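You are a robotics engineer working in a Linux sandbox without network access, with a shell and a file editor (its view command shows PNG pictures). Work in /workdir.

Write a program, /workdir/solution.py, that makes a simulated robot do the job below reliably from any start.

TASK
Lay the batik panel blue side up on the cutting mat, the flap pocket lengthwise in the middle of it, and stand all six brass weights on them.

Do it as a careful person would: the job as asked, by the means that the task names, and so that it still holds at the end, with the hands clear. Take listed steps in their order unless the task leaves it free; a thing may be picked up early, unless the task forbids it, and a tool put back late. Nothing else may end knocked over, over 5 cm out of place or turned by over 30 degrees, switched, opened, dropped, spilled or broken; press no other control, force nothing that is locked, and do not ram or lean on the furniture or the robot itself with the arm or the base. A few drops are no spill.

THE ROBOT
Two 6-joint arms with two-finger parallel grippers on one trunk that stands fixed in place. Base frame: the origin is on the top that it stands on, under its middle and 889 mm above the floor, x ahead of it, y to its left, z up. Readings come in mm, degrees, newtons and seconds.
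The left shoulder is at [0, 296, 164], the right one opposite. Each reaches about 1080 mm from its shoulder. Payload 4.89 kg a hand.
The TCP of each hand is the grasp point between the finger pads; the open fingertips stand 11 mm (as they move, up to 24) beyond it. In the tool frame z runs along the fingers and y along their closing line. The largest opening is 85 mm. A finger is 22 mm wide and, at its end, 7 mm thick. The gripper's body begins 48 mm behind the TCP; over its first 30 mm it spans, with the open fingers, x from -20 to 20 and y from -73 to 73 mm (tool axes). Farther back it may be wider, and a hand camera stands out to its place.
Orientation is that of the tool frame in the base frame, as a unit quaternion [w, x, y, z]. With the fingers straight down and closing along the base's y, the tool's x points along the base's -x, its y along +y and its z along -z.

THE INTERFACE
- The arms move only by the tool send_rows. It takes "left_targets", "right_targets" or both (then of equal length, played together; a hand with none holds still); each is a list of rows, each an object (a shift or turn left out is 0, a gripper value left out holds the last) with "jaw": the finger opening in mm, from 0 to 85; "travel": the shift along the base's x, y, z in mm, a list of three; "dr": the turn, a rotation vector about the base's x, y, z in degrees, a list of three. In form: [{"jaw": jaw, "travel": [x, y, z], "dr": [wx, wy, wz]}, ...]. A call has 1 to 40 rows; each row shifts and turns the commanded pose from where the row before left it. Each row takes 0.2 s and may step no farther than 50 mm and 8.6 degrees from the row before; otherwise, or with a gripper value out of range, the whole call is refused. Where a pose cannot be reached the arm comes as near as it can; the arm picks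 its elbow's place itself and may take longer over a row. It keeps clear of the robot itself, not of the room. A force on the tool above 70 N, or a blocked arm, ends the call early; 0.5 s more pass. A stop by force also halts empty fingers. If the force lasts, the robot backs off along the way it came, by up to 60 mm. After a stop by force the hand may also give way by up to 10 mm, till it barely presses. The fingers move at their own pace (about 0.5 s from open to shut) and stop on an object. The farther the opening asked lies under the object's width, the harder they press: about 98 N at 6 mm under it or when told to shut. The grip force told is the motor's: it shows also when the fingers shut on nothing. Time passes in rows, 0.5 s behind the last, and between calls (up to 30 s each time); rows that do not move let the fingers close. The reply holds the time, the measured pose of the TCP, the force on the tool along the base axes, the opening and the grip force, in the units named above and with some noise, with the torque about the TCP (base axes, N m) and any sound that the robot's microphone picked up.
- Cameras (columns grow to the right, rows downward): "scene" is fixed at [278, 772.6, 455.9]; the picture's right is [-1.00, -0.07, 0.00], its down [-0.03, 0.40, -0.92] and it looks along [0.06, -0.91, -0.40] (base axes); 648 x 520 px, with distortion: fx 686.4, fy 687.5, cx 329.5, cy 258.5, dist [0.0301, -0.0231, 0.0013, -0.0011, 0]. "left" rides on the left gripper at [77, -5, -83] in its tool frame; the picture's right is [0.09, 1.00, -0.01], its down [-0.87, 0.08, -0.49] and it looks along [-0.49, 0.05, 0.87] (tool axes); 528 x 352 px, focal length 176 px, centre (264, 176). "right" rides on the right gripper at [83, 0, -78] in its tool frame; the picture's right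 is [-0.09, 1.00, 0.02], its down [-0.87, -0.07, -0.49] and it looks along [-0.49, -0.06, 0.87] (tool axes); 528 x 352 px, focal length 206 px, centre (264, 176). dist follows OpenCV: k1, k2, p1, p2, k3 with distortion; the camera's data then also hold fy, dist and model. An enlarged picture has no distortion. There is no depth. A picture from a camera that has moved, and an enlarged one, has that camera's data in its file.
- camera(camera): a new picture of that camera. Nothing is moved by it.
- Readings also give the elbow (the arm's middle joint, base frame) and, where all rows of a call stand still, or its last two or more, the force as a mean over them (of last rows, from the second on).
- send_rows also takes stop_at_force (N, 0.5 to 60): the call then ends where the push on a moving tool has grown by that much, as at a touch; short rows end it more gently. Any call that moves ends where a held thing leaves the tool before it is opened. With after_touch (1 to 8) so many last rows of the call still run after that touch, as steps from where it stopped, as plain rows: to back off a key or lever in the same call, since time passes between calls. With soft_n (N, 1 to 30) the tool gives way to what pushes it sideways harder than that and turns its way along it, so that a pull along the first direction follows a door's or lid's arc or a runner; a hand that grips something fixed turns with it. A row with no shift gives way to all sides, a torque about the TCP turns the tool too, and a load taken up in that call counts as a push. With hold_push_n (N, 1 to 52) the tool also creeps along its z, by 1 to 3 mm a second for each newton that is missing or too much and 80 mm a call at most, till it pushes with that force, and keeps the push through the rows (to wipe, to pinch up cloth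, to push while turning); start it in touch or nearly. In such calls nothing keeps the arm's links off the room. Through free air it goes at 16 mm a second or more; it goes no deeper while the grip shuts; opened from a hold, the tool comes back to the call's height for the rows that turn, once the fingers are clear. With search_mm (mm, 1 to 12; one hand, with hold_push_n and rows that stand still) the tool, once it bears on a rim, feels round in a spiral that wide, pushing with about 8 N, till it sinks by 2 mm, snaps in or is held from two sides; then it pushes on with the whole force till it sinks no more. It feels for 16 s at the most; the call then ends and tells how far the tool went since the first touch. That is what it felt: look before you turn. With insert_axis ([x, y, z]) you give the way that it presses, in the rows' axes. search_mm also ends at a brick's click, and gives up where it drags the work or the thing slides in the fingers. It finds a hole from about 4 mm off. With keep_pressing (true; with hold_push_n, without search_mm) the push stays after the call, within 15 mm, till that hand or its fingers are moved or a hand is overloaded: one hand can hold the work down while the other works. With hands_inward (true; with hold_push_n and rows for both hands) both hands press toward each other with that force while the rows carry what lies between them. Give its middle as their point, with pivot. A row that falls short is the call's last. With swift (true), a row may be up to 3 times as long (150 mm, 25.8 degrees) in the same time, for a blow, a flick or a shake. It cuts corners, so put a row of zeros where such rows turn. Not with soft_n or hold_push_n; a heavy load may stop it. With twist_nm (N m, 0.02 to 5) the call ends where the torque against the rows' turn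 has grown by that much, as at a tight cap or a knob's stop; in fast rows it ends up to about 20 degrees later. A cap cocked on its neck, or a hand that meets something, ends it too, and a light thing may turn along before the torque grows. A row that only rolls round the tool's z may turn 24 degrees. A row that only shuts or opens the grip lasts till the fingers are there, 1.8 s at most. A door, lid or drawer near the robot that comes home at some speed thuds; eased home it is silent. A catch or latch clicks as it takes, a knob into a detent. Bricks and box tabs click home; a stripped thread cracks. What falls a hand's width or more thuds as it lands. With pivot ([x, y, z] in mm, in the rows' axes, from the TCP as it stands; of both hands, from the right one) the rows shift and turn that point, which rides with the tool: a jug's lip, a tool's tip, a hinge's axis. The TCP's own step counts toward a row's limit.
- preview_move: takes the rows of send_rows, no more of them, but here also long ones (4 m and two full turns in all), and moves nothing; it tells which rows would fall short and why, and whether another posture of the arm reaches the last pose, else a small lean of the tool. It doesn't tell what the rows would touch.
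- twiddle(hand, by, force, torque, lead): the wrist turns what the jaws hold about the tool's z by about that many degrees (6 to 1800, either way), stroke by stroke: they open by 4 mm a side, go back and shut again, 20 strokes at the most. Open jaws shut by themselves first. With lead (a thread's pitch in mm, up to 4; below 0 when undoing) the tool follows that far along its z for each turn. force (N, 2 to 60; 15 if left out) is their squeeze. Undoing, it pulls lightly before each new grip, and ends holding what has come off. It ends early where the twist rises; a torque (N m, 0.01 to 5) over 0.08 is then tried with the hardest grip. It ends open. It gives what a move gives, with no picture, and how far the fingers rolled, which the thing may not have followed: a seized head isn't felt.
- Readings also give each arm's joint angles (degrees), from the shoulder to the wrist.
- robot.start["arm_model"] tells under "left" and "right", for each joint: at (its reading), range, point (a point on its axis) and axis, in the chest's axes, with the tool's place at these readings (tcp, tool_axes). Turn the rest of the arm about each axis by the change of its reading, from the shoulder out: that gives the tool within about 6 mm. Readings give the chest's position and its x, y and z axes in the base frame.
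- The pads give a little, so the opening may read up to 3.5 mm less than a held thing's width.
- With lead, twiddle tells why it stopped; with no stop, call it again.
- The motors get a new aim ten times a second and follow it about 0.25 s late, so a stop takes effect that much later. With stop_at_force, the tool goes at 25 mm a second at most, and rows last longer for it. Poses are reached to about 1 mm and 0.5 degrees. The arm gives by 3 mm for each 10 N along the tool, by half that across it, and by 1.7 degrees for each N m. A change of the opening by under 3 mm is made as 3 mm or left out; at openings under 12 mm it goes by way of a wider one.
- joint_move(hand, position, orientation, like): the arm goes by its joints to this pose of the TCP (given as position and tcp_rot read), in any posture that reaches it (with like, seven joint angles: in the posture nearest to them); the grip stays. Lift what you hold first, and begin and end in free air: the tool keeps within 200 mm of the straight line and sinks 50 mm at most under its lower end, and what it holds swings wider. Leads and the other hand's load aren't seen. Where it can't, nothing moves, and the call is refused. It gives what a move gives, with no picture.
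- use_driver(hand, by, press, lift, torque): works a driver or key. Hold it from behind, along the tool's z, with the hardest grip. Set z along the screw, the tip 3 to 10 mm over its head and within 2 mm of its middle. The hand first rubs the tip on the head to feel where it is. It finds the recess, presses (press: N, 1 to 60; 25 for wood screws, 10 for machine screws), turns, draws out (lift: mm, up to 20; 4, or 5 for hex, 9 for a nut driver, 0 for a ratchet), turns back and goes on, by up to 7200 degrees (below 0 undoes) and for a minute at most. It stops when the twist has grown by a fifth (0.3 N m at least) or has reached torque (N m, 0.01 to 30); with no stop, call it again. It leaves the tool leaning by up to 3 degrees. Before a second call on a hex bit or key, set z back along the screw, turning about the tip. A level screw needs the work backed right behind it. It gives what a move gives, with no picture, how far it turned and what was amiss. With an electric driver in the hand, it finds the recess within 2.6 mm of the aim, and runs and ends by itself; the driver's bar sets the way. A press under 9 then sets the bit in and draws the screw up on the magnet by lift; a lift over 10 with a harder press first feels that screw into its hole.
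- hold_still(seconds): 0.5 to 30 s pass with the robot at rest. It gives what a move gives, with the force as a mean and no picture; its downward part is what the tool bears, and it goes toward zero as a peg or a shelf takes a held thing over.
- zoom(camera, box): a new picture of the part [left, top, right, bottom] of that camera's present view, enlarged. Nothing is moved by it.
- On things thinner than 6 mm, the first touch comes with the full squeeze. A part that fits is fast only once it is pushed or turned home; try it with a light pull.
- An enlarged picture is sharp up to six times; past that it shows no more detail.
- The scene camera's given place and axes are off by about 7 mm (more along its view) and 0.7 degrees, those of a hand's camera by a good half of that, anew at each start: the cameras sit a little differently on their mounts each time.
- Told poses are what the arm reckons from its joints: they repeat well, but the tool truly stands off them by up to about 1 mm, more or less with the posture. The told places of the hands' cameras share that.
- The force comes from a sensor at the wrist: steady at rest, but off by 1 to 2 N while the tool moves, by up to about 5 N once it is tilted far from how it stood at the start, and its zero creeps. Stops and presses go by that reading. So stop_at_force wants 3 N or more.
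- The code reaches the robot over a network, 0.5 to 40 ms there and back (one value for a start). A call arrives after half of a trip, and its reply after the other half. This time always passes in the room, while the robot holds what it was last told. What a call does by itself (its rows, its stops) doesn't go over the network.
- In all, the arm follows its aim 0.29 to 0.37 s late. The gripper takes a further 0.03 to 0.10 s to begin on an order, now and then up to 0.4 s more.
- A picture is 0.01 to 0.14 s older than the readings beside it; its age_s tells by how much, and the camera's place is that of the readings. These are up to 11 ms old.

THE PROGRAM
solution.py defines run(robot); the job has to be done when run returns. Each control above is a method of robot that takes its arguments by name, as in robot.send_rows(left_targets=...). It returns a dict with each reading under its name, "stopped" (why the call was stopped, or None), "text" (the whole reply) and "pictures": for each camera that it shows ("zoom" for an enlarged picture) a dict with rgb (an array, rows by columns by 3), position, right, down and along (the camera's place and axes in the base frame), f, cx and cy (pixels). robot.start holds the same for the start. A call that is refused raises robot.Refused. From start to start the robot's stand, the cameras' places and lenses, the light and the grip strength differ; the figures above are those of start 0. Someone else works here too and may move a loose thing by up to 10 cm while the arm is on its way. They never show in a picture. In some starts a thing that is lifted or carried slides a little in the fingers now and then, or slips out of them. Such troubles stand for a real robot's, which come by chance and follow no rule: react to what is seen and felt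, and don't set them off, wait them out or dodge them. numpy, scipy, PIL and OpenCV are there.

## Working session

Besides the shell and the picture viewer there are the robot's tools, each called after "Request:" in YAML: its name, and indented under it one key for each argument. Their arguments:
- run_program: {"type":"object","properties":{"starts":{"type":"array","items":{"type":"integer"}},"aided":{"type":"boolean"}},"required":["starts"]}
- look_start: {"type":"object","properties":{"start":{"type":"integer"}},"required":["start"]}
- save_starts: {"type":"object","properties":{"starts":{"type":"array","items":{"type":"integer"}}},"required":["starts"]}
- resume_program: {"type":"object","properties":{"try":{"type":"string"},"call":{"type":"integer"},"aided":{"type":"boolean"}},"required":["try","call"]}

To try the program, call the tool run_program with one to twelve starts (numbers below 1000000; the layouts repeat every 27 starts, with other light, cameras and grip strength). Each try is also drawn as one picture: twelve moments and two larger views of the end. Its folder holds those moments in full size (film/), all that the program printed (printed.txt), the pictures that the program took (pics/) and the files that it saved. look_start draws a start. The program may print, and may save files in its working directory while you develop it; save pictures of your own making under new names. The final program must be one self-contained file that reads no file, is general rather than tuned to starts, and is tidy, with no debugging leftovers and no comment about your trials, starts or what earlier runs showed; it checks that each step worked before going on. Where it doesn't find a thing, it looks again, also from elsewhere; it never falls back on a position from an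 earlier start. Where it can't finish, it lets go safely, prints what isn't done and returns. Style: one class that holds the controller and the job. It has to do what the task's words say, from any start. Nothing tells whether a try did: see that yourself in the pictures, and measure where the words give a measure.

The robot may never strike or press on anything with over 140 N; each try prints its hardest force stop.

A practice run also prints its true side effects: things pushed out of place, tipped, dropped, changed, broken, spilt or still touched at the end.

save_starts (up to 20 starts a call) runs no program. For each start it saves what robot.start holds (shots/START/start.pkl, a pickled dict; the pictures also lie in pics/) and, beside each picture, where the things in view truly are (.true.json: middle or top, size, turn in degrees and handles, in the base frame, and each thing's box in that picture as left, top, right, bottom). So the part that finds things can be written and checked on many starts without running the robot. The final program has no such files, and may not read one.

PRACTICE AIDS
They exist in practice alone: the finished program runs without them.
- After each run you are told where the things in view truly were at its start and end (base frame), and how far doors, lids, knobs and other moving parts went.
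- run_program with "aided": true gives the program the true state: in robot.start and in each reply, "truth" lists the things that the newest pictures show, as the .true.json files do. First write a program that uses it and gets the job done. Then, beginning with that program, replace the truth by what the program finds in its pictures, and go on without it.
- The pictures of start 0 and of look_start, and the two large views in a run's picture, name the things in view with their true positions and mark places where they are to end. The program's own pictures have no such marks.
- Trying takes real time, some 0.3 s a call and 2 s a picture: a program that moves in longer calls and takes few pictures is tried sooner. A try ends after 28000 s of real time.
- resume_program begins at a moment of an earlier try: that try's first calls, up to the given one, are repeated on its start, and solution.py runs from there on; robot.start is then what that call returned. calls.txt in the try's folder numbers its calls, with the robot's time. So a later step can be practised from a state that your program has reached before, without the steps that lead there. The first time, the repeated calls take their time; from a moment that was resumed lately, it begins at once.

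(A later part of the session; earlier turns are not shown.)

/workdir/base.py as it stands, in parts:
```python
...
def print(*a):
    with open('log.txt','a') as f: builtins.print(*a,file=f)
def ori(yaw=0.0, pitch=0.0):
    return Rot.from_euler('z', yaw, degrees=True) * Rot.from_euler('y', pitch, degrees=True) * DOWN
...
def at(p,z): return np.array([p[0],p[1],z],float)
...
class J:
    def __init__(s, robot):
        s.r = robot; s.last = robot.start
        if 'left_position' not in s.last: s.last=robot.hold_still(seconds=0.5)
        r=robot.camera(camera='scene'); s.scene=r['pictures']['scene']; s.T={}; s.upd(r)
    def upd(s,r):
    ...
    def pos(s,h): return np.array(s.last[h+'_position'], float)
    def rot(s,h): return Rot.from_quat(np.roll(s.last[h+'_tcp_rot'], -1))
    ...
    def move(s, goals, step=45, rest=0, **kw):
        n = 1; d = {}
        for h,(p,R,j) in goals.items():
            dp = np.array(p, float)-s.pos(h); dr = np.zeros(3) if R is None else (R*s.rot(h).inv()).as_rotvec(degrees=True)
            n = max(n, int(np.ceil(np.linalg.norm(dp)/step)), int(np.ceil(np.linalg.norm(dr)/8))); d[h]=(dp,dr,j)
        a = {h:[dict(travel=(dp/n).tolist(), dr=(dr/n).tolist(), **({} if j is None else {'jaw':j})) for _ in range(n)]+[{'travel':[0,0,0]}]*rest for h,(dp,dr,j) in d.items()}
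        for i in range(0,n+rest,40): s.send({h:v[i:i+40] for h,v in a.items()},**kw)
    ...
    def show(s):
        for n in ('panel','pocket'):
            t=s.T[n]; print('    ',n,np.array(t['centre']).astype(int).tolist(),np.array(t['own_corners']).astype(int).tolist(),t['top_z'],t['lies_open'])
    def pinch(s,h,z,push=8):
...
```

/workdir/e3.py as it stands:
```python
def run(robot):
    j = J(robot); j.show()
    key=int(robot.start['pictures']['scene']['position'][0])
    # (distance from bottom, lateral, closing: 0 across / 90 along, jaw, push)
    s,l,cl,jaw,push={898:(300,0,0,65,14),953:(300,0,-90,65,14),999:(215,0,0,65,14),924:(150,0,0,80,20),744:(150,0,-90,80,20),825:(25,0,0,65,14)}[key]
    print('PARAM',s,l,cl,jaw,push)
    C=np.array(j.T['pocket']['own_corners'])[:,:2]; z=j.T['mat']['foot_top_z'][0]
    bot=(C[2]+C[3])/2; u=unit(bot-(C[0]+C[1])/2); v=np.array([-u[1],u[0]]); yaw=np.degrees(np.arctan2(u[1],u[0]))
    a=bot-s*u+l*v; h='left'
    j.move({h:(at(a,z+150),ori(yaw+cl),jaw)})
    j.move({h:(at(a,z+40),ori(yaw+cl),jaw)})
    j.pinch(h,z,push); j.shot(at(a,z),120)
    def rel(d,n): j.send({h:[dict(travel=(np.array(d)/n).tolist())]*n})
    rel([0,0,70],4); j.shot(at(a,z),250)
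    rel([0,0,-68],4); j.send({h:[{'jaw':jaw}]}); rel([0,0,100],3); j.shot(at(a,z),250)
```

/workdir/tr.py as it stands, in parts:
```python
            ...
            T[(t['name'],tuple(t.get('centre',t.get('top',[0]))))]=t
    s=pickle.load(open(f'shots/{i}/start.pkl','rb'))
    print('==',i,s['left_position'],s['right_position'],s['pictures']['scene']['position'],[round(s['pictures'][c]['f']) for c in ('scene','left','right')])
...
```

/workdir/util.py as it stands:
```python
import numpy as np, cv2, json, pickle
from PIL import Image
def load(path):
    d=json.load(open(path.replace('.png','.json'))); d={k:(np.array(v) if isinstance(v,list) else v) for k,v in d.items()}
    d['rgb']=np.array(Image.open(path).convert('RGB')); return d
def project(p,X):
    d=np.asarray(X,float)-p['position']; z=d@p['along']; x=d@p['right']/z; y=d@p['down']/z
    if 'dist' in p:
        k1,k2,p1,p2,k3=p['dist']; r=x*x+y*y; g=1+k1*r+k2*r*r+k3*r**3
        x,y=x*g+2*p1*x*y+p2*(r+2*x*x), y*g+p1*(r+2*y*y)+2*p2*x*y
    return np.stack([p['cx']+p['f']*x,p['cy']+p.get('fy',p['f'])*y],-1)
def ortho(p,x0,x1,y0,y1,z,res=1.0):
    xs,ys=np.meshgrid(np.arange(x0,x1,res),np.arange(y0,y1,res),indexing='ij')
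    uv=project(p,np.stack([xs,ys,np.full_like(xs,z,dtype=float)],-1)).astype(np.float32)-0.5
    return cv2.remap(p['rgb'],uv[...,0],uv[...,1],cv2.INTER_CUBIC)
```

```bash
cd /workdir; grep -v '^PV' runs/007_start7/log.txt | grep -E '^t[0-9]|joint'; grep '^PV' runs/007_start7/log.txt | cut -c1-420 | sed -n '1p;2p;3p;5p'; echo; for s in 7 10 38 31; do echo == $s; grep '^PV' runs/007_start$s/log.txt | sed "s/{'stopped': None, 'text'://" | cut -c4-75 | grep -vi 'all 2\|every' | head -18; done | head -50; python3 -c "
from util import *
rows=[]
for s in (7,38,33):
    rows.append(np.hstack([cv2.resize(pickle.load(open(f'runs/007_start{s}/{t}.pkl','rb'))[k]['rgb'],(528,352)) for t,k in (('c',0),('c',1),('d',1))]))
print([pickle.load(open(f'runs/007_start{s}/{t}.pkl','rb'))[1]['rgb'].shape for t in 'abcd'])
Image.fromarray(np.vstack(rows)).save('m0.png')"
```

```text
t3.4 real3 l [439.7, 250.0, 450.0] F[-1.0, 0.4, 0.0] gap 85.2/0.1 r [399.6, -150.0, 449.3] F[-0.8, 0.3, -0.4] gap 85.2/0.0 
t6.6 real2 l [451.1, 150.2, 249.4] F[0.4, 0.3, 0.9] gap 85.2/0.0 r [291.0, -149.8, 559.8] F[-0.2, -0.5, -0.4] gap 85.2/0.0 
t9.8 real3 l [301.7, -334.7, 200.4] F[0.1, 0.0, 0.2] gap 85.2/0.1 
left_joint angles: [62.5, 43.0, 0.0, 51.9, 95.0, 90.1, -27.3]
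right_joint angles: [27.0, -12.5, 0.0, 67.8, 55.0, 89.6, -2.8]
left joints allow a turn about the tool's z of: [140.0, -200.0]
PV [170.0, -364.0, 14.0] 0 0 {'stopped': None, 'text': 'left hand would fall short: row 1, 2 (row 1: the arm would meet the other arm; short by 31.0 mm and 16.0 degrees; no clear posture reaches the last pose from here)', 'left hand would fall short': 'row 1, 2 (row 1: the arm would meet the other arm; short by 31.0 mm and 16.0 degrees; no clear posture reaches the last pose from here)'}
PV [170.0, -364.0, 14.0] -90 0 {'stopped': None, 'text': 'left hand would fall short: row 1, 2 (row 1: the arm would meet the other arm; short by 42.0 mm and 0.0 degrees; no clear posture reaches the last pose from here)', 'left hand would fall short': 'row 1, 2 (row 1: the arm would meet the other arm; short by 42.0 mm and 0.0 degrees; no clear posture reaches the last pose from here)'}
PV [170.0, -364.0, 14.0] -180 0 {'stopped': None, 'text': 'left hand would fall short: row 1, 2 (row 1: the arm would meet the other arm; short by 15.0 mm and 8.0 degrees; no clear posture reaches the last pose from here)', 'left hand would fall short': 'row 1, 2 (row 1: the arm would meet the other arm; short by 15.0 mm and 8.0 degrees; no clear posture reaches the last pose from here)'}
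PV [170.0, -364.0, 14.0] -180 -15 {'stopped': None, 'text': "left hand would fall short: row 2 (row 2: the arm would meet the robot's body; short by 49.0 mm and 0.0 degrees; no clear posture reaches the last pose from here; it does with the tool turned by [-20.0, -21.0, 5.0] degrees about the base axes)", 'left hand would fall short': "row 2 (row 2: the arm would meet the robot's body; short by 49.0 mm and 0.0 degree

== 7
[170.0, -364.0, 14.0] 0 0  'left hand would fall short: row 1, 2 (row 1:
[170.0, -364.0, 14.0] -90 0  'left hand would fall short: row 1, 2 (row 
[170.0, -364.0, 14.0] -180 0  'left hand would fall short: row 1, 2 (row
[170.0, -364.0, 14.0] -60 -15  'left hand would fall short: row 1, 2 (ro
[170.0, -364.0, 14.0] -180 -15  "left hand would fall short: row 2 (row 
[170.0, -364.0, 14.0] 0 15  'left hand would fall short: row 1, 2 (row 1
[223.0, -368.0, 14.0] 0 0  'left hand would fall short: row 2 (row 2: th
[434.0, -387.0, 14.0] -180 -15  'left hand would fall short: row 1, 2 (r
[434.0, -387.0, 14.0] 0 15  'left hand would fall short: row 1, 2 (row 1
== 10
[184.0, -365.0, 16.0] 0 0  'left hand would fall short: row 1, 2 (row 1:
[184.0, -365.0, 16.0] -90 0  'left hand would fall short: row 1, 2 (row 
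[184.0, -365.0, 16.0] -180 0  'left hand would fall short: row 2 (row 2:
[184.0, -365.0, 16.0] -60 -15  'left hand would fall short: row 1, 2 (ro
[184.0, -365.0, 16.0] 0 15  'left hand would fall short: row 1, 2 (row 1
[445.0, -409.0, 16.0] 0 0  'left hand would fall short: row 1 (row 1: jo
[445.0, -409.0, 16.0] -90 0  'left hand would fall short: row 1 (row 1: 
[445.0, -409.0, 16.0] -180 0  'left hand would fall short: row 1 (row 1:
[445.0, -409.0, 16.0] -180 -15  'left hand would fall short: row 1, 2 (r
[445.0, -409.0, 16.0] 0 15  'left hand would fall short: row 1, 2 (row 1
== 38
[576.0, -309.0, 12.0] -180 -15  'left hand would fall short: row 1, 2 (r
[576.0, -309.0, 12.0] 0 15  'left hand would fall short: row 1, 2 (row 1
== 31
[180.0, -321.0, 9.0] 0 0  'left hand would fall short: row 2 (row 2: the
[180.0, -321.0, 9.0] -90 0  "left hand would fall short: row 2 (row 2: t
[180.0, -321.0, 9.0] -60 -15  "left hand would fall short: row 2 (row 2:
[(352, 528, 3), (352, 528, 3), (352, 528, 3), (352, 528, 3)]
```

View /workdir/m0.png

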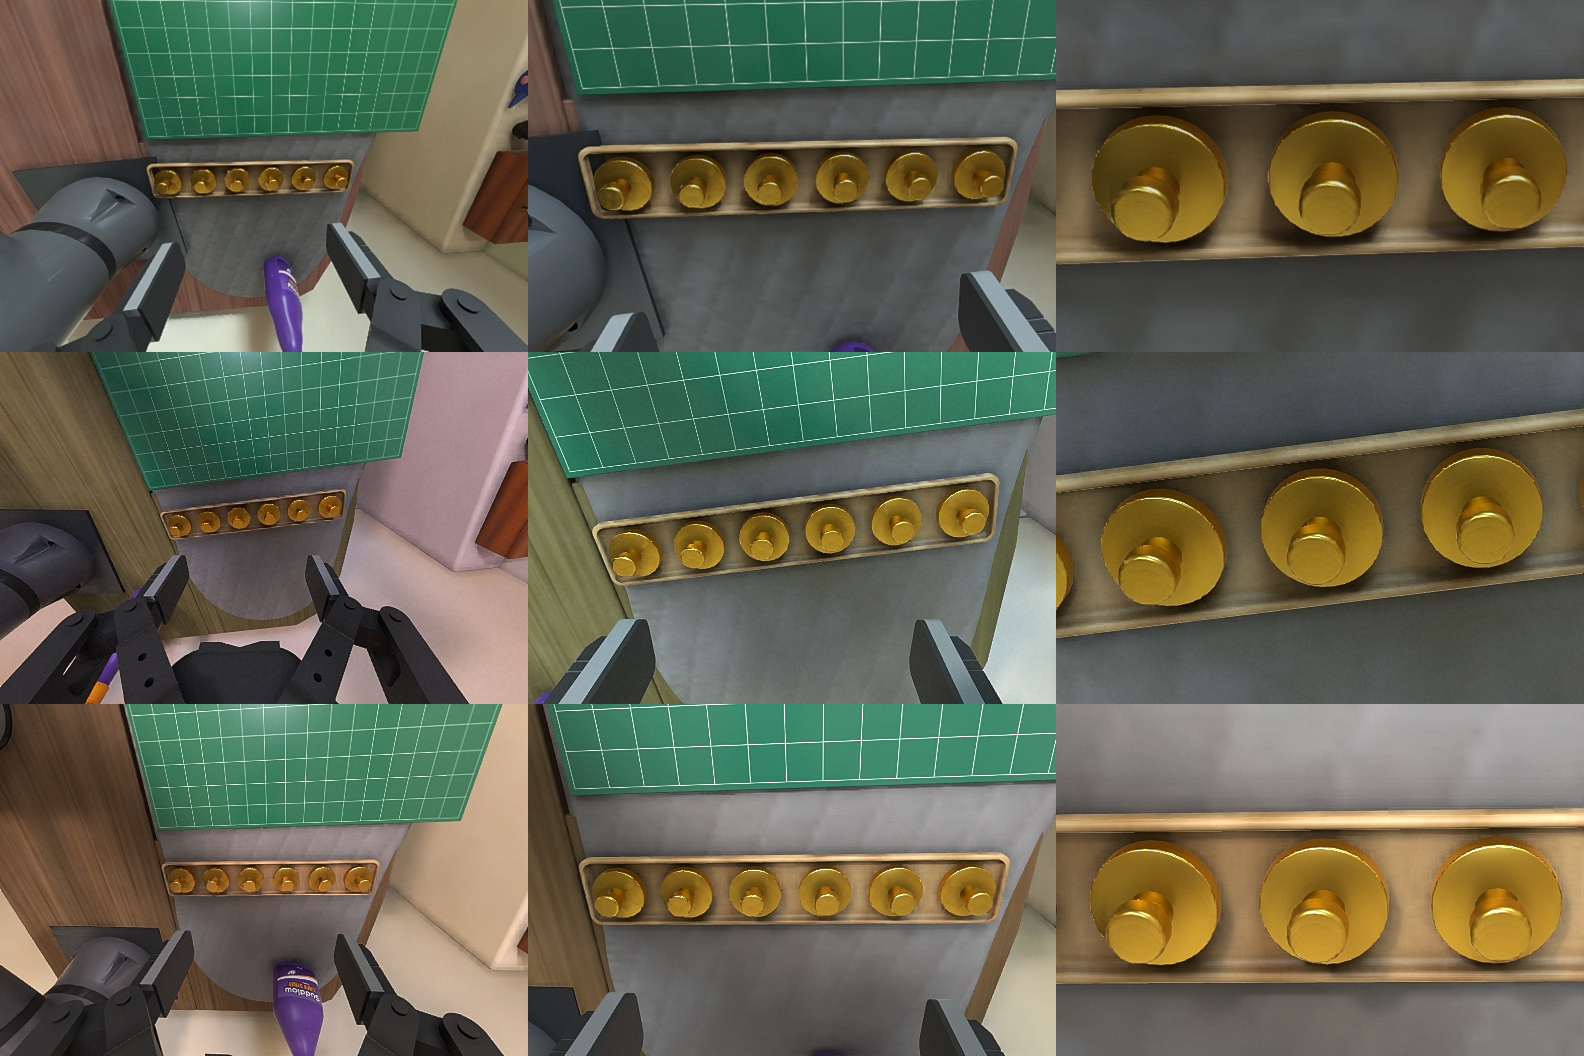

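```bash
cd /workdir; cat > e5.py <<'E'
import re
def run(robot):
    j = J(robot)
    W=sorted([w['centre'] for w in j.W]); t=j.T['tray']['centre']
    def scan(h,w,yaws):
        for yaw in yaws:
            out=[]
            for pitch in (-35,-25,-12,0,12,25,35):
                R=ori(yaw,pitch); p=at(w,w[2]+20)
                r=robot.preview_move(**{h+'_targets':[dict(travel=(p+[0,0,40]-j.pos(h)).tolist(),dr=(R*j.rot(h).inv()).as_rotvec(degrees=True).tolist()),dict(travel=[0,0,-40])]})
                x=r['text']; m=re.search(r'\(row (\d): (.*?); short by ([\d.]+)',x)
                out.append('ok' if not m else m[1]+m[2].split()[-1][:4]+m[3][:-2])
                if not m: ok=r
            print(h,yaw,' '.join(f'{o:10}' for o in out))
    j.move({'left':([450,150,250],ori(-90,0),32),'right':([170,-90,600],ori(50,0),32)})
    j.move({'left':([330,-250,120],ori(-90,0),32)})
    print(j.last['text'])
    print(robot.preview_move(left_targets=[dict(travel=[0,0,5])]))
    scan('left',W[0],range(-240,61,30))
    j.move({'left':([450,200,250],ori(-90,0),32)})
    j.move({'right':([350,-300,250],ori(0,0),32)})
    scan('right',W[0],range(-150,181,30))
E
cat base.py e5.py > solution.py
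```

```text
(no output)
```

Request:
run_program:
  starts: [7]
  aided: true

```text
start 7: the program ran to its end; ended at 17 s after 167 calls; force stops 0; side effects: none; picture: runs/008_start7/film.png
truly, at the start (base frame, mm): batik panel middle [439.0, 176.0, -3.0], its own corners [[293.0, 331.0, -3.0], [251.0, 62.0, -3.0], [592.0, 24.0, -3.0], [630.0, 285.0, -3.0]], 100% lying open; flap pocket middle [391.0, 188.0, 0.0], its own corners [[304.0, 366.0, -3.0], [198.0, 231.0, -3.0], [438.0, 24.0, -1.0], [562.0, 179.0, 0.0]], 100% lying open; brass pattern weight middle [170.0, -364.0, 14.0], turned -178.0 degrees; brass pattern weight middle [223.0, -368.0, 14.0], turned -95.0 degrees; brass pattern weight middle [276.0, -373.0, 14.0], turned -95.0 degrees; brass pattern weight middle [328.0, -378.0, 14.0], turned -95.0 degrees; brass pattern weight middle [381.0, -382.0, 14.0], turned -95.0 degrees; brass pattern weight middle [434.0, -387.0, 14.0], turned -95.0 degrees; green cutting mat middle [370.0, -158.0, -2.0], turned -94.0 degrees; small spray bottle middle [333.0, -596.0, 108.0], turned 112.0 degrees; wooden weight tray middle [302.0, -375.0, 0.0], turned -95.0 degrees
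truly, at the end (base frame, mm): batik panel middle [439.0, 176.0, -3.0], its own corners [[293.0, 331.0, -3.0], [251.0, 62.0, -3.0], [592.0, 24.0, -3.0], [630.0, 285.0, -3.0]], 100% lying open; flap pocket middle [391.0, 188.0, 0.0], its own corners [[304.0, 366.0, -3.0], [198.0, 231.0, -3.0], [438.0, 24.0, -1.0], [562.0, 179.0, 0.0]], 100% lying open; brass pattern weight middle [170.0, -364.0, 14.0], turned -178.0 degrees; brass pattern weight middle [223.0, -368.0, 14.0], turned -95.0 degrees; brass pattern weight middle [276.0, -373.0, 14.0], turned -95.0 degrees; brass pattern weight middle [328.0, -378.0, 14.0], turned -95.0 degrees; brass pattern weight middle [381.0, -382.0, 14.0], turned -95.0 degrees; brass pattern weight middle [434.0, -387.0, 14.0], turned -95.0 degrees; green cutting mat middle [370.0, -158.0, -2.0], turned -94.0 degrees; wooden weight tray middle [302.0, -375.0, 0.0], turned -95.0 degrees; small spray bottle middle [333.0, -596.0, 108.0], turned 112.0 degrees; steam iron middle [356.0, 616.0, 134.0], turned 163.0 degrees
```

```bash
cd /workdir; grep -E '^t[0-9]|joint a|^left -?[0-9]|^right -?[0-9]|stopped' runs/008_start7/log.txt | cut -c1-200
```

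```text
t3.7 real2 l [450.0, 151.4, 250.1] F[0.5, 0.8, 0.6] gap 32.4/0.1 r [168.7, -91.2, 598.8] F[-0.1, -0.5, -0.2] gap 32.4/0.0 
t6.5 real2 l [329.2, -250.3, 119.7] F[0.5, 0.8, 0.3] gap 32.4/0.2 
left_joint angles: [57.5, 35.5, 0.0, 76.6, 112.1, 90.1, -32.6]
right_joint angles: [48.9, -10.1, 0.0, 58.8, 48.7, 90.0, -0.9]
{'stopped': None, 'text': 'every row is in reach', 'every row is in reach': '', 'truth': [{'name': 'batik panel', 'centre': [439.0, 176.0, -3.0], 'corners': [[630.0, 285.0, -3.0], [293.0, 331.0, -3.0]
left -240 1shou27    1arm13     1arm19     1arm24     1arm27     1arm31     1arm32    
left -210 2body28    2body21    2body21    1arm9      1arm18     1arm27     1arm32    
left -180 ok         ok         ok         1arm14     1arm29     1arm46     1arm58    
left -150 ok         ok         ok         1arm13     1arm29     1arm46     1arm58    
left -120 2body25    ok         2body20    1arm8      1arm19     1body41    1body64   
left -90 2body30    2body28    1arm11     1arm21     1arm29     1arm39     1body60   
left -60 1arm22     1arm25     1arm25     1arm25     1arm25     1arm23     1body38   
left -30 1arm38     1arm36     1arm30     1arm20     2body21    2body21    2body25   
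left 0 1arm40     1arm31     1arm30     1arm26     1arm15     2arm24     ok        
left 30 1arm60     1arm59     1arm54     1arm44     1arm25     2arm23     ok        
left 60 1arm79     1arm76     1arm67     1arm49     1arm25     ok         2body35   
t11.9 real2 l [450.3, 199.8, 249.4] F[0.0, 0.1, -0.1] gap 32.4/0.1 
t14.6 real2 r [350.0, -299.5, 250.3] F[-0.3, -0.2, 0.2] gap 32.4/0.1 
right -150 ok         1body22    1body64    1body99    1body123   1body140   1body149  
right -120 2body38    1body17    1body66    1body94    1body114   1body129   1body136  
right -90 2body34    1body19    1body58    1body85    1body100   1body110   1body117  
right -60 1body72    1body95    1body102   1body100   1body95    1body87    1body88   
right -30 1body126   1body121   1body112   1body102   1body88    1body69    1body54   
right 0 1body142   1body133   1body118   1body100   1body77    1body45    1body12   
right 30 1body146   1body133   1body110   1body85    1body60    1body20    ok        
right 60 1body142   1body131   1body115   1body96    1body68    1body24    2body38   
right 90 1body145   1body135   1body120   1body100   1body72    1body23    2body36   
right 120 1body142   1body134   1body118   1body100   1body79    1body42    1body40   
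right 150 1body128   1body120   1body111   1body99    1body82    1body67    1body75   
right 180 1shou34    1shou38    1body67    1body82    1body87    1body86    1body102  
```

```bash
cd /workdir; cat > col.py <<'E'
from util import *
import glob
def stats(p,pts):
    uv=project(p,pts); ok=(uv[:,0]>1)&(uv[:,0]<p['rgb'].shape[1]-2)&(uv[:,1]>1)&(uv[:,1]<(p['rgb'].shape[0]-2 if p['f']>250 else 195))
    if ok.mean()<.5: return None
    hsv=cv2.cvtColor(cv2.GaussianBlur(p['rgb'],(0,0),.8).astype(np.float32)/255,cv2.COLOR_RGB2HSV)[uv[ok,1].astype(int),uv[ok,0].astype(int)]
    hsv[:,0]=(hsv[:,0]+40)%360-40
    return np.percentile(hsv,[10,50,90],axis=0)*[1,100,100]
rng=np.random.default_rng(0)
def patch(c,r,z): return np.c_[np.array(c[:2])+rng.uniform(-r,r,(200,2)),np.full(200,z)]
R={}
def add(p,T,W):
    z=T['mat']['foot_top_z'][0]; C=np.array(T['pocket']['own_corners']); P=np.array(T['panel']['own_corners']); W=np.array(sorted(w['centre'] for w in W))
    for n,pts in dict(mat=patch(T['mat']['centre'],120,z+4),panel=patch(P[2]+[-35,45,0],20,z),flap=patch((C[0]+C[1])/2,25,z),body=patch(T['pocket']['centre'],60,z+8),
        board=patch(P[3]+[-60,80,0],25,z),wood=patch([120,170],20,0),brass=np.vstack([patch(w,7,w[2]) for w in W]),tray=np.vstack([patch(w,2,z+4) for w in (W[1:]+W[:-1])/2])).items():
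        if n in('brass','tray') and np.linalg.norm(p['position']-W[2])/p['f']>1.2: continue
        s=stats(p,pts)
        if s is not None: R.setdefault(n,[]).append(s)
for i in range(14):
    s=pickle.load(open(f'shots/{i}/start.pkl','rb')); th=json.load(open(f'shots/{i}/pics/000_scene.true.json'))['things']
    for p in s['pictures'].values(): add(p,{t['name'].split()[-1]:t for t in th},[t for t in th if 'brass' in t['name']])
for f in glob.glob('runs/007*/[abcd].pkl'):
    p,q,T,W=pickle.load(open(f,'rb')); add(q,T,W)
for n,v in R.items():
    v=np.array(v); print(n,len(v),*[f"{c}: p10min {v[:,0,k].min():.0f} med {v[:,1,k].min():.0f}..{v[:,1,k].max():.0f} p90max {v[:,2,k].max():.0f} |" for k,c in enumerate('HSV')])
E
python3 col.py; python3 -c "
from util import *
rows=[]
for ss in ((7,38,33),(10,31,28)):
    rows.append(np.hstack([ortho(pickle.load(open(f'runs/007_start{s}/b.pkl','rb'))[0],0,750,-650,550,0,2) for s in ss]))
Image.fromarray(np.vstack(rows)).save('m0.png')"
```

```text
mat 45 H: p10min 66 med 120..160 p90max 179 | S: p10min 8 med 27..59 p90max 64 | V: p10min 24 med 27..54 p90max 80 |
panel 38 H: p10min 45 med 224..233 p90max 236 | S: p10min 21 med 74..87 p90max 89 | V: p10min 20 med 38..74 p90max 80 |
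body 37 H: p10min -24 med 2..173 p90max 265 | S: p10min 0 med 3..31 p90max 65 | V: p10min 63 med 69..100 p90max 100 |
wood 15 H: p10min 13 med 18..166 p90max 240 | S: p10min 2 med 6..69 p90max 70 | V: p10min 24 med 26..61 p90max 91 |
board 16 H: p10min -28 med -24..255 p90max 270 | S: p10min 2 med 2..21 p90max 23 | V: p10min 46 med 47..87 p90max 90 |
flap 13 H: p10min 7 med 8..20 p90max 20 | S: p10min 64 med 66..92 p90max 93 | V: p10min 71 med 75..100 p90max 100 |
brass 12 H: p10min 26 med 30..43 p90max 44 | S: p10min 72 med 77..94 p90max 100 | V: p10min 24 med 35..72 p90max 78 |
tray 12 H: p10min 23 med 24..42 p90max 43 | S: p10min 33 med 35..58 p90max 82 | V: p10min 23 med 29..67 p90max 78 |
```

View /workdir/m0.png

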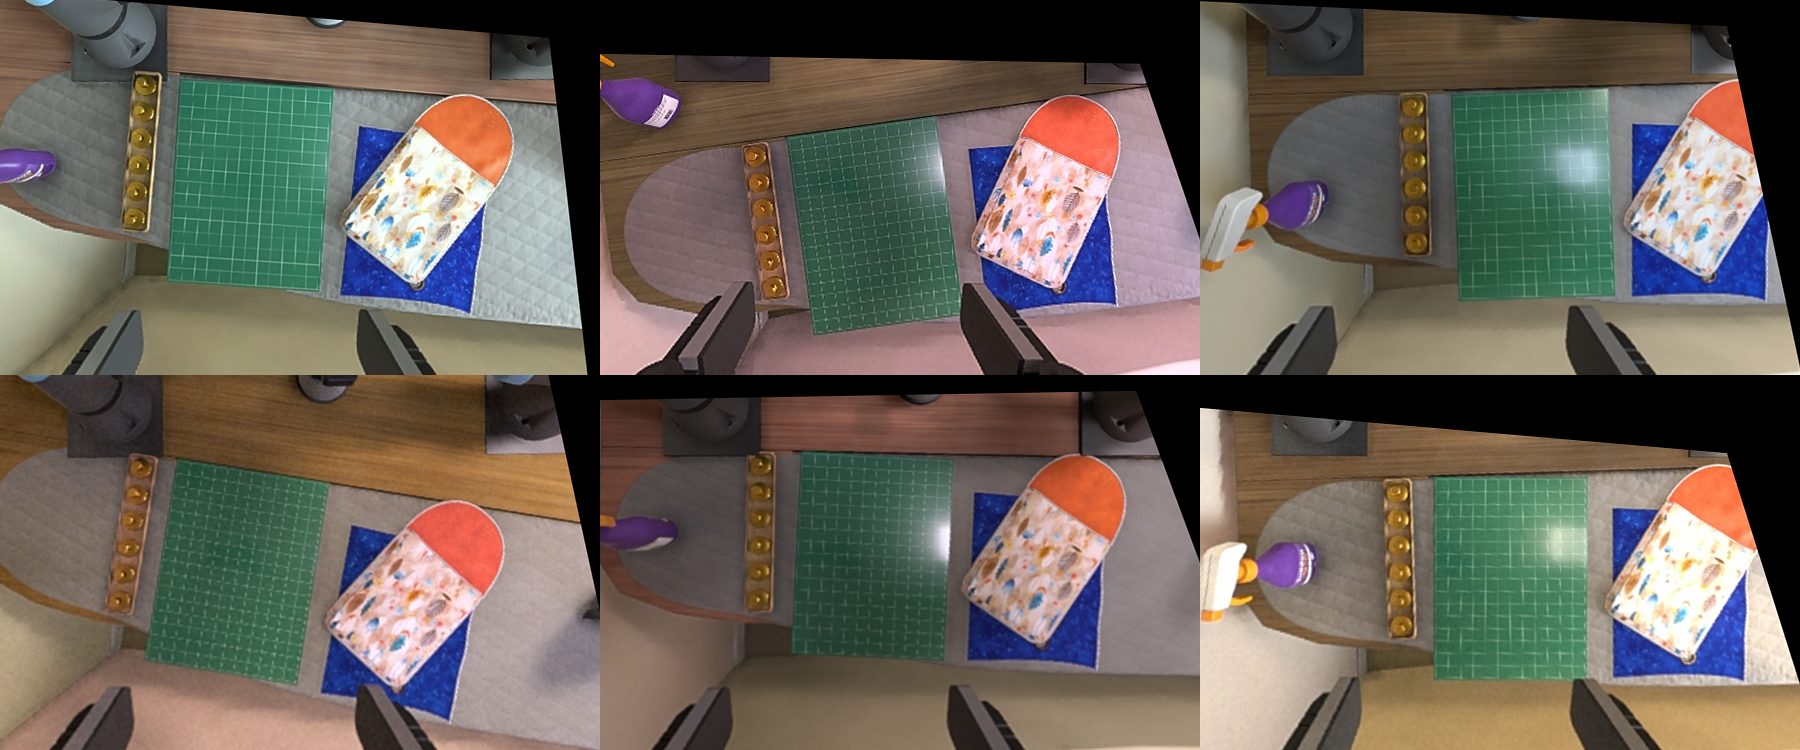

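```bash
cd /workdir; cat > p1.py <<'E'
"""Lay the batik panel on the mat, centre the flap pocket on it and weight both down.

Lengths are in mm, angles in degrees and forces in N, all in the base frame.
"""
from collections import namedtuple

import cv2
import numpy as np
from scipy.optimize import least_squares
from scipy.spatial.transform import Rotation

# Pictures are redrawn as plans of the work top: rows run along x, columns along y, 1 mm each.
PLAN_ORIGIN = np.array([0.0, -650.0])
PLAN_XY = np.moveaxis(np.indices((850, 1350)), 0, -1) + PLAN_ORIGIN

# Nominal sizes; the fits find the actual ones.
MAT_SIZE = np.array([410.0, 310.0])
PANEL_SIZE = np.array([340.0, 272.0])
POCKET_SIZE = np.array([375.0, 204.0])
FLAP_SHARE = 0.365
WEIGHT_RADIUS = 20.0
WEIGHT_HEIGHT = 29.0
DISC_HEIGHT = 8.0

# A flat thing: its middle, the heading of its length, and its length and width.
# The pocket's heading points from the flap to the closed end.
Flat = namedtuple("Flat", "middle heading size")


# ---------------------------------------------------------------- geometry

def wrap(angle, period=360.0):
    return (angle + period / 2) % period - period / 2


def axes(heading):
    """Rows: the unit vectors along and across a heading."""
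    c, s = np.cos(np.radians(heading)), np.sin(np.radians(heading))
    return np.array([[c, s], [-s, c]])


def bearing(vector):
    return np.degrees(np.arctan2(vector[1], vector[0]))


def distance(a, b):
    return float(np.linalg.norm(np.asarray(a)[:2] - np.asarray(b)[:2]))


def at(xy, z):
    return np.array([xy[0], xy[1], z], float)


def to_base(flat, local):
    return flat.middle + np.asarray(local, float) @ axes(flat.heading)


def to_local(flat, xy):
    return (np.asarray(xy, float) - flat.middle) @ axes(flat.heading).T


def outside_box(flat, xy):
    """How far points lie outside a rectangle (negative inside)."""
    return (np.abs(to_local(flat, xy)) - flat.size / 2).max(-1)


def outside_pocket(flat, xy):
    """How far points lie outside the pocket: a rectangle with half an ellipse for a flap."""
    local = to_local(flat, xy)
    radii = flat.size * [FLAP_SHARE, 0.5]
    unit = (local + [flat.size[0] / 2 - radii[0], 0]) / radii
    radius = np.linalg.norm(unit, axis=-1)
    oval = (radius - 1) * radius / (np.linalg.norm(unit / radii, axis=-1) + 1e-9)
    return np.where(unit[..., 0] < 0, oval, outside_box(flat, xy))


# ---------------------------------------------------------------- vision

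def project(picture, points):
    rays = np.asarray(points, float) - picture["position"]
    depth = np.maximum(rays @ picture["along"], 1.0)[..., None]
    across = np.stack([rays @ picture["right"], rays @ picture["down"]], -1)
    return picture["f"] * across / depth + [picture["cx"], picture["cy"]]


def plan_of(picture, height):
    """Hue (-60 to 300), saturation and value of the level plane at a height; black if unseen."""
    pixels = (project(picture, np.dstack([PLAN_XY, np.full(PLAN_XY.shape[:2], height)])) - 0.5)
    rgb = cv2.remap(np.float32(picture["rgb"]) / 255, np.float32(np.clip(pixels, -9, 9999)),
                    None, cv2.INTER_LINEAR)
    hue, saturation, value = cv2.split(
        cv2.cvtColor(cv2.GaussianBlur(rgb, (0, 0), 1.0), cv2.COLOR_RGB2HSV))
    return (hue + 60) % 360 - 60, saturation, value


def disc(radius):
    return cv2.getStructuringElement(cv2.MORPH_ELLIPSE, (2 * radius + 1, 2 * radius + 1))


def patches(mask, least_area):
    """The connected parts of a tidied mask, largest first."""
    mask = cv2.morphologyEx(np.uint8(mask), cv2.MORPH_CLOSE, disc(2))
    mask = cv2.morphologyEx(mask, cv2.MORPH_OPEN, disc(2))
    count, labels, stats, _ = cv2.connectedComponentsWithStats(mask)
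    order = sorted(range(1, count), key=lambda k: -stats[k, cv2.CC_STAT_AREA])
    return [labels == k for k in order if stats[k, cv2.CC_STAT_AREA] >= least_area]


def rim(mask):
    contours, _ = cv2.findContours(np.uint8(mask), cv2.RETR_LIST, cv2.CHAIN_APPROX_NONE)
    return np.vstack([c[:, 0, ::-1] for c in contours] + [np.zeros((0, 2))]) + PLAN_ORIGIN


def blue(plan):
    hue, saturation, value = plan
    return (hue > 212) & (hue < 250) & (saturation > 0.5) & (value > 0.08)


def green(plan):
    hue, saturation, value = plan
    return (hue > 105) & (hue < 182) & (saturation > 0.3) & (value > 0.08)


def fit(outside, guess, points):
    """The outline nearest to most of the points, its size held loosely to the guess's."""
    points = points[np.abs(outside(guess, points)) < 18][::2]
    if len(points) < 100:
        return None

    def misfit(p):
        return np.r_[outside(Flat(p[:2], p[2], p[3:]), points), 0.3 * (p[3:] - guess.size)]

    p = least_squares(misfit, np.r_[guess.middle, guess.heading, guess.size],
                      loss="cauchy", f_scale=3.0).x
    return Flat(p[:2], p[2], p[3:])


def find_sheet(mask, size, hidden):
    """The rectangle of about this size that a mask shows; hidden(points) marks false edges."""
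    points = np.zeros((0, 2))
    for patch in patches(mask, 250)[:40]:
        edge = rim(patch)
        joined = np.vstack([points, edge[~hidden(edge)]])
        if len(joined) and all(sorted(cv2.minAreaRect(np.float32(joined))[1]) < 1.15 * size[::-1]):
            points = joined
    if len(points) < 200:
        return None
    middle, sides, heading = cv2.minAreaRect(np.float32(points))
    heading = wrap(heading + (90 if sides[0] < sides[1] else 0), 180)
    sheet = fit(outside_box, Flat(np.array(middle), heading, np.sort(sides)[::-1]), points)
    return sheet if sheet and all(np.abs(sheet.size / size - 1) < 0.2) else None


def find_pocket(plan):
    """The pocket, by its orange flap and by its edges against panel and mat."""
    hue, saturation, value = plan
    glow = saturation * value * ((hue > -15) & (hue < 30) & (saturation > 0.5))
    seed = np.unravel_index(cv2.blur(glow, (70, 70)).argmax(), glow.shape)
    near = np.linalg.norm(PLAN_XY - PLAN_XY[seed], axis=-1) < 30
    tone = [np.median(channel[near]) for channel in plan]
    alike = (np.abs(hue - tone[0]) < 9) & (saturation > 0.75 * tone[1]) & (value > 0.6 * tone[2])
    alike = cv2.morphologyEx(np.uint8(alike), cv2.MORPH_OPEN, disc(4))
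    _, labels = cv2.connectedComponents(alike)
    flap = labels == np.median(labels[near])
    scale = np.sqrt(flap.sum() / (0.93 * np.pi / 4 * FLAP_SHARE * POCKET_SIZE.prod()))
    if tone[1] < 0.5 or not 0.8 < scale < 1.2:
        return None
    centroid, edge = PLAN_XY[flap].mean(0), rim(flap)
    size = scale * POCKET_SIZE
    mouth = (FLAP_SHARE - 0.5) * size[0]
    lead = 0.42 * FLAP_SHARE * size[0] - mouth

    def misfit(flat):
        off = np.maximum(outside_pocket(flat, edge) + 3, to_local(flat, edge)[:, 0] - mouth)
        return np.minimum(np.abs(off), 15).mean()

    guess = min((Flat(centroid + lead * axes(a)[0], a, size) for a in range(-180, 180)), key=misfit)
    edge = rim(cv2.dilate(np.uint8(flap), disc(4)))
    ground = rim(sum(patches(blue(plan) | green(plan), 2000), np.zeros(flap.shape)))
    return fit(outside_pocket, guess,
               np.vstack([edge[to_local(guess, edge)[:, 0] < mouth - 12], ground]))


def find_flats(plan):
    """Mat, panel and pocket by name; None for what the plan does not show."""
    pocket = find_pocket(plan)

    def by_pocket(points):
        return outside_pocket(pocket, points) < 6 if pocket else np.zeros(len(points), bool)

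    panel = find_sheet(blue(plan), PANEL_SIZE, by_pocket)
    near_blue = cv2.dilate(np.uint8(blue(plan)), disc(7)) > 0

    def by_cloth(points):
        return by_pocket(points) | near_blue[tuple(np.int32(points - PLAN_ORIGIN).T)]

    return {"mat": find_sheet(green(plan), MAT_SIZE, by_cloth), "panel": panel, "pocket": pocket}


def brass_discs(plan):
    """Round, strongly yellow spots of a weight's size, as (place, score), best first."""
    hue, saturation, value = plan
    brass = saturation * np.clip((20 - np.abs(hue - 40)) / 4, 0, 1) * (value > 0.06)
    offsets = np.indices((55, 55)) - 27
    radius, angle = np.hypot(*offsets), np.degrees(np.arctan2(*offsets)) % 360

    def mean_over(region):
        return cv2.filter2D(brass, -1, np.float32(region / region.sum()))

    inner = (radius > WEIGHT_RADIUS - 6) & (radius < WEIGHT_RADIUS - 0.5)
    outer = (radius > WEIGHT_RADIUS + 0.5) & (radius < WEIGHT_RADIUS + 6)
    weakest = np.min([mean_over(inner & (angle // 45 == k)) for k in range(8)], 0)
    around = mean_over(outer)
    contrast = mean_over(inner) - around
    score = np.minimum(weakest, mean_over(radius <= WEIGHT_RADIUS - 6))
    peaks = np.argwhere((contrast > 0.1) & (contrast == cv2.dilate(contrast, disc(12))))
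    found = [(PLAN_XY[tuple(p)], float(score[tuple(p)]), float(contrast[tuple(p)])) for p in peaks]
    return sorted(found, key=lambda spot: -spot[1])
E
cat > tp.py <<'E'
from p1 import *
import pickle,glob,time
np.set_printoptions(precision=1,suppress=True,linewidth=200)
for d in sorted(glob.glob('runs/007*')):
    for t in 'ab':
        p,q,T,W=pickle.load(open(f'{d}/{t}.pkl','rb')); z=T['mat']['foot_top_z'][0]
        t0=time.time(); F=find_flats(plan_of(q,z+3)); out=[]
        for n,f in F.items():
            if f is None: continue
            if n=='mat': c,h=T[n]['centre'][:2],T[n]['yaw']+90
            else:
                C=np.array(T[n]['own_corners'])[:,:2]; h=bearing(C[2]+C[3]-C[0]-C[1]); c=T[n]['centre'][:2]
            out+=[n,to_local(f,c),round(f.heading-h,1),f.size]
        print(d[9:],t,*out,round(time.time()-t0,1))
    for t in 'bc':
        p,q,T,W=pickle.load(open(f'{d}/{t}.pkl','rb')); W=np.array([w['centre'][:2] for w in W])
        D=brass_discs(plan_of(q if t=='c' else p,z+12)); good=[x for x in D if min(distance(x[0],w) for w in W)<20]; bad=[x for x in D if min(distance(x[0],w) for w in W)>=20]
        e=np.array([min((x[0]-w for w in W),key=np.linalg.norm) for x in good])
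        print('   W',t,len(good),e.mean(0),e.std(0),np.min([x[1:] for x in good],0)*100,'bad',[(x[0].tolist(),int(100*x[1]),int(100*x[2])) for x in bad[:2]])
E
python3 tp.py
```

```text
start10 a mat [ 3.2 -1.5] 0.4 [408.1 303.7] panel [6.2 1.5] 0.5 [335.  262.1] pocket [40.   1.9] -0.2 [393.7 217. ] 0.2
start10 b mat [-0.7  0.7] 1.0 [406.6 304.1] panel [ 3.1 16.6] 1.1 [335.  231.5] pocket [-581.2 -276.9] -88.6 [307.2 166.2] 0.2
   W b 6 [ 3.3 -2.5] [0.9 3.9] [50.7 27.3] bad [([50.0, 298.0], 60, 14), ([18.0, -74.0], 58, 12)]
   W c 6 [-2.3  1.3] [4.  2.7] [44.4 19.4] bad [([71.0, -525.0], 56, 37), ([480.0, -462.0], 40, 15)]
start28 a mat [  3.4 -15.1] 0.6 [409.6 284.1] panel [ 9.6 -3.9] 1.0 [334.9 262. ] pocket [54.5 -1.3] 0.5 [374.4 217.8] 0.1
start28 b mat [-0.1 -2.9] 0.0 [404.9 305.1] panel [1.3 4.8] 0.3 [331.6 250.9] 0.1
   W b 6 [-0.2  5.7] [1.9 5.3] [58.5 17.3] bad [([849.0, 154.0], 42, 12), ([96.0, -522.0], 42, 15)]
   W c 6 [3.8 3. ] [2.  3.3] [62.7 17.7] bad [([197.0, -201.0], 42, 16), ([175.0, -267.0], 42, 10)]
start31 a mat [ -2.5 -30.8] 0.1 [406.1 257.7] panel [ 1.9 -5.8] 0.8 [334.8 261.3] pocket [47.  -6.6] 0.4 [376.4 217.7] 0.2
start31 b mat [0.9 8.7] 0.4 [406.7 305.3] panel [ 4.5 10.6] 0.8 [333.2 258.6] 0.1
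   W b 8 [ 1.2 -9.5] [5.4 7.6] [37.6 18. ] bad [([849.0, 89.0], 47, 15), ([849.0, -423.0], 43, 20)]
   W c 7 [ 3.6 -2.1] [5.7 6.3] [51.8 19.3] bad [([510.0, -368.0], 26, 12), ([537.0, -479.0], 25, 11)]
start33 a mat [ -2.2 -24.8] -0.1 [408.1 266.4] panel [ 1.  -3.4] 0.5 [335.4 262.9] pocket [48.9 -6.2] -0.1 [369.7 215.6] 0.1
start33 b mat [ 9.4 -3.8] 0.2 [409.9 309.4] 0.1
   W b 6 [-7.5 -3.3] [2.5 0.5] [56.9 20.6] bad [([66.0, -530.0], 52, 13), ([44.0, -251.0], 44, 10)]
   W c 6 [ 2.8 -1.5] [2.1 2.9] [63.4 21.5] bad [([186.0, -176.0], 43, 17), ([186.0, -309.0], 38, 14)]
start38 a mat [ 6.  -5.4] 0.4 [403.1 302.1] panel [9.5 3.9] 0.6 [329.1 257.7] pocket [39.8  4.1] -0.2 [381.9 210.9] 0.1
start38 b mat [ 2.3 -4.2] -0.1 [402.6 302.5] 0.1
   W b 6 [-3.3  7.7] [1.9 2.6] [58.4 41. ] bad [([126.0, -650.0], 47, 21), ([536.0, -600.0], 45, 19)]
   W c 6 [-2.5  6.3] [4.3 0.7] [65.5 29.1] bad []
start7 a mat [4.9 0.4] 0.9 [412.1 307.4] panel [12.1  2.3] 1.4 [337.3 263.6] pocket [52.   5.8] 0.7 [376.8 216.7] 0.1
start7 b mat [ 0.3 -5.8] 0.2 [407.5 307.9] 0.1
   W b 6 [1.2 6.3] [1.6 5.1] [42.4 21.2] bad [([815.0, -389.0], 55, 22), ([849.0, -405.0], 48, 17)]
   W c 6 [0.8 5.2] [2.5 2.8] [60.8 23.2] bad []
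```

```bash
cd /workdir; cat > ov.py <<'E'
from p1 import *
from PIL import Image
def overlay(plan,F,c,rx=280,ry=280,spots=()):
    im=np.uint8(255*np.clip(cv2.cvtColor(np.dstack([plan[0]%360,plan[1],plan[2]]),cv2.COLOR_HSV2RGB),0,1))
    for n,f in F.items():
        if f is None: continue
        d=(outside_pocket if n=='pocket' else outside_box)(f,PLAN_XY)
        im[np.abs(d)<0.6]=dict(mat=(255,0,0),panel=(255,255,0),pocket=(255,0,255))[n]
    for s in spots:
        q=tuple(int(v) for v in (s[0]-PLAN_ORIGIN)[::-1]); cv2.circle(im,q,20,(0,255,255),1); cv2.putText(im,' '.join(f'{100*v:.0f}' for v in s[1:]),(q[0]+22,q[1]),0,.4,(0,255,255))
    im=np.pad(im,((300,300),(300,300),(0,0)))
    r,k=np.int32(np.array(c[:2])-PLAN_ORIGIN)+300
    return im[r-rx:r+rx,k-ry:k+ry]
E
python3 -c "
from ov import *
import pickle
A=[];B=[]
for s in (10,33,7):
    p,q,T,W=pickle.load(open(f'runs/007_start{s}/a.pkl','rb')); z=T['mat']['foot_top_z'][0]; pl=plan_of(q,z+3); A.append(overlay(pl,find_flats(pl),T['pocket']['centre'],250,220))
for s in (10,31):
    p,q,T,W=pickle.load(open(f'runs/007_start{s}/c.pkl','rb')); z=T['mat']['foot_top_z'][0]; pl=plan_of(q,z+12); A.append(overlay(pl,{},T['tray']['centre'],250,90,brass_discs(pl)))
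Image.fromarray(np.hstack(A)).save('m0.png')"
```

```text
(no output)
```

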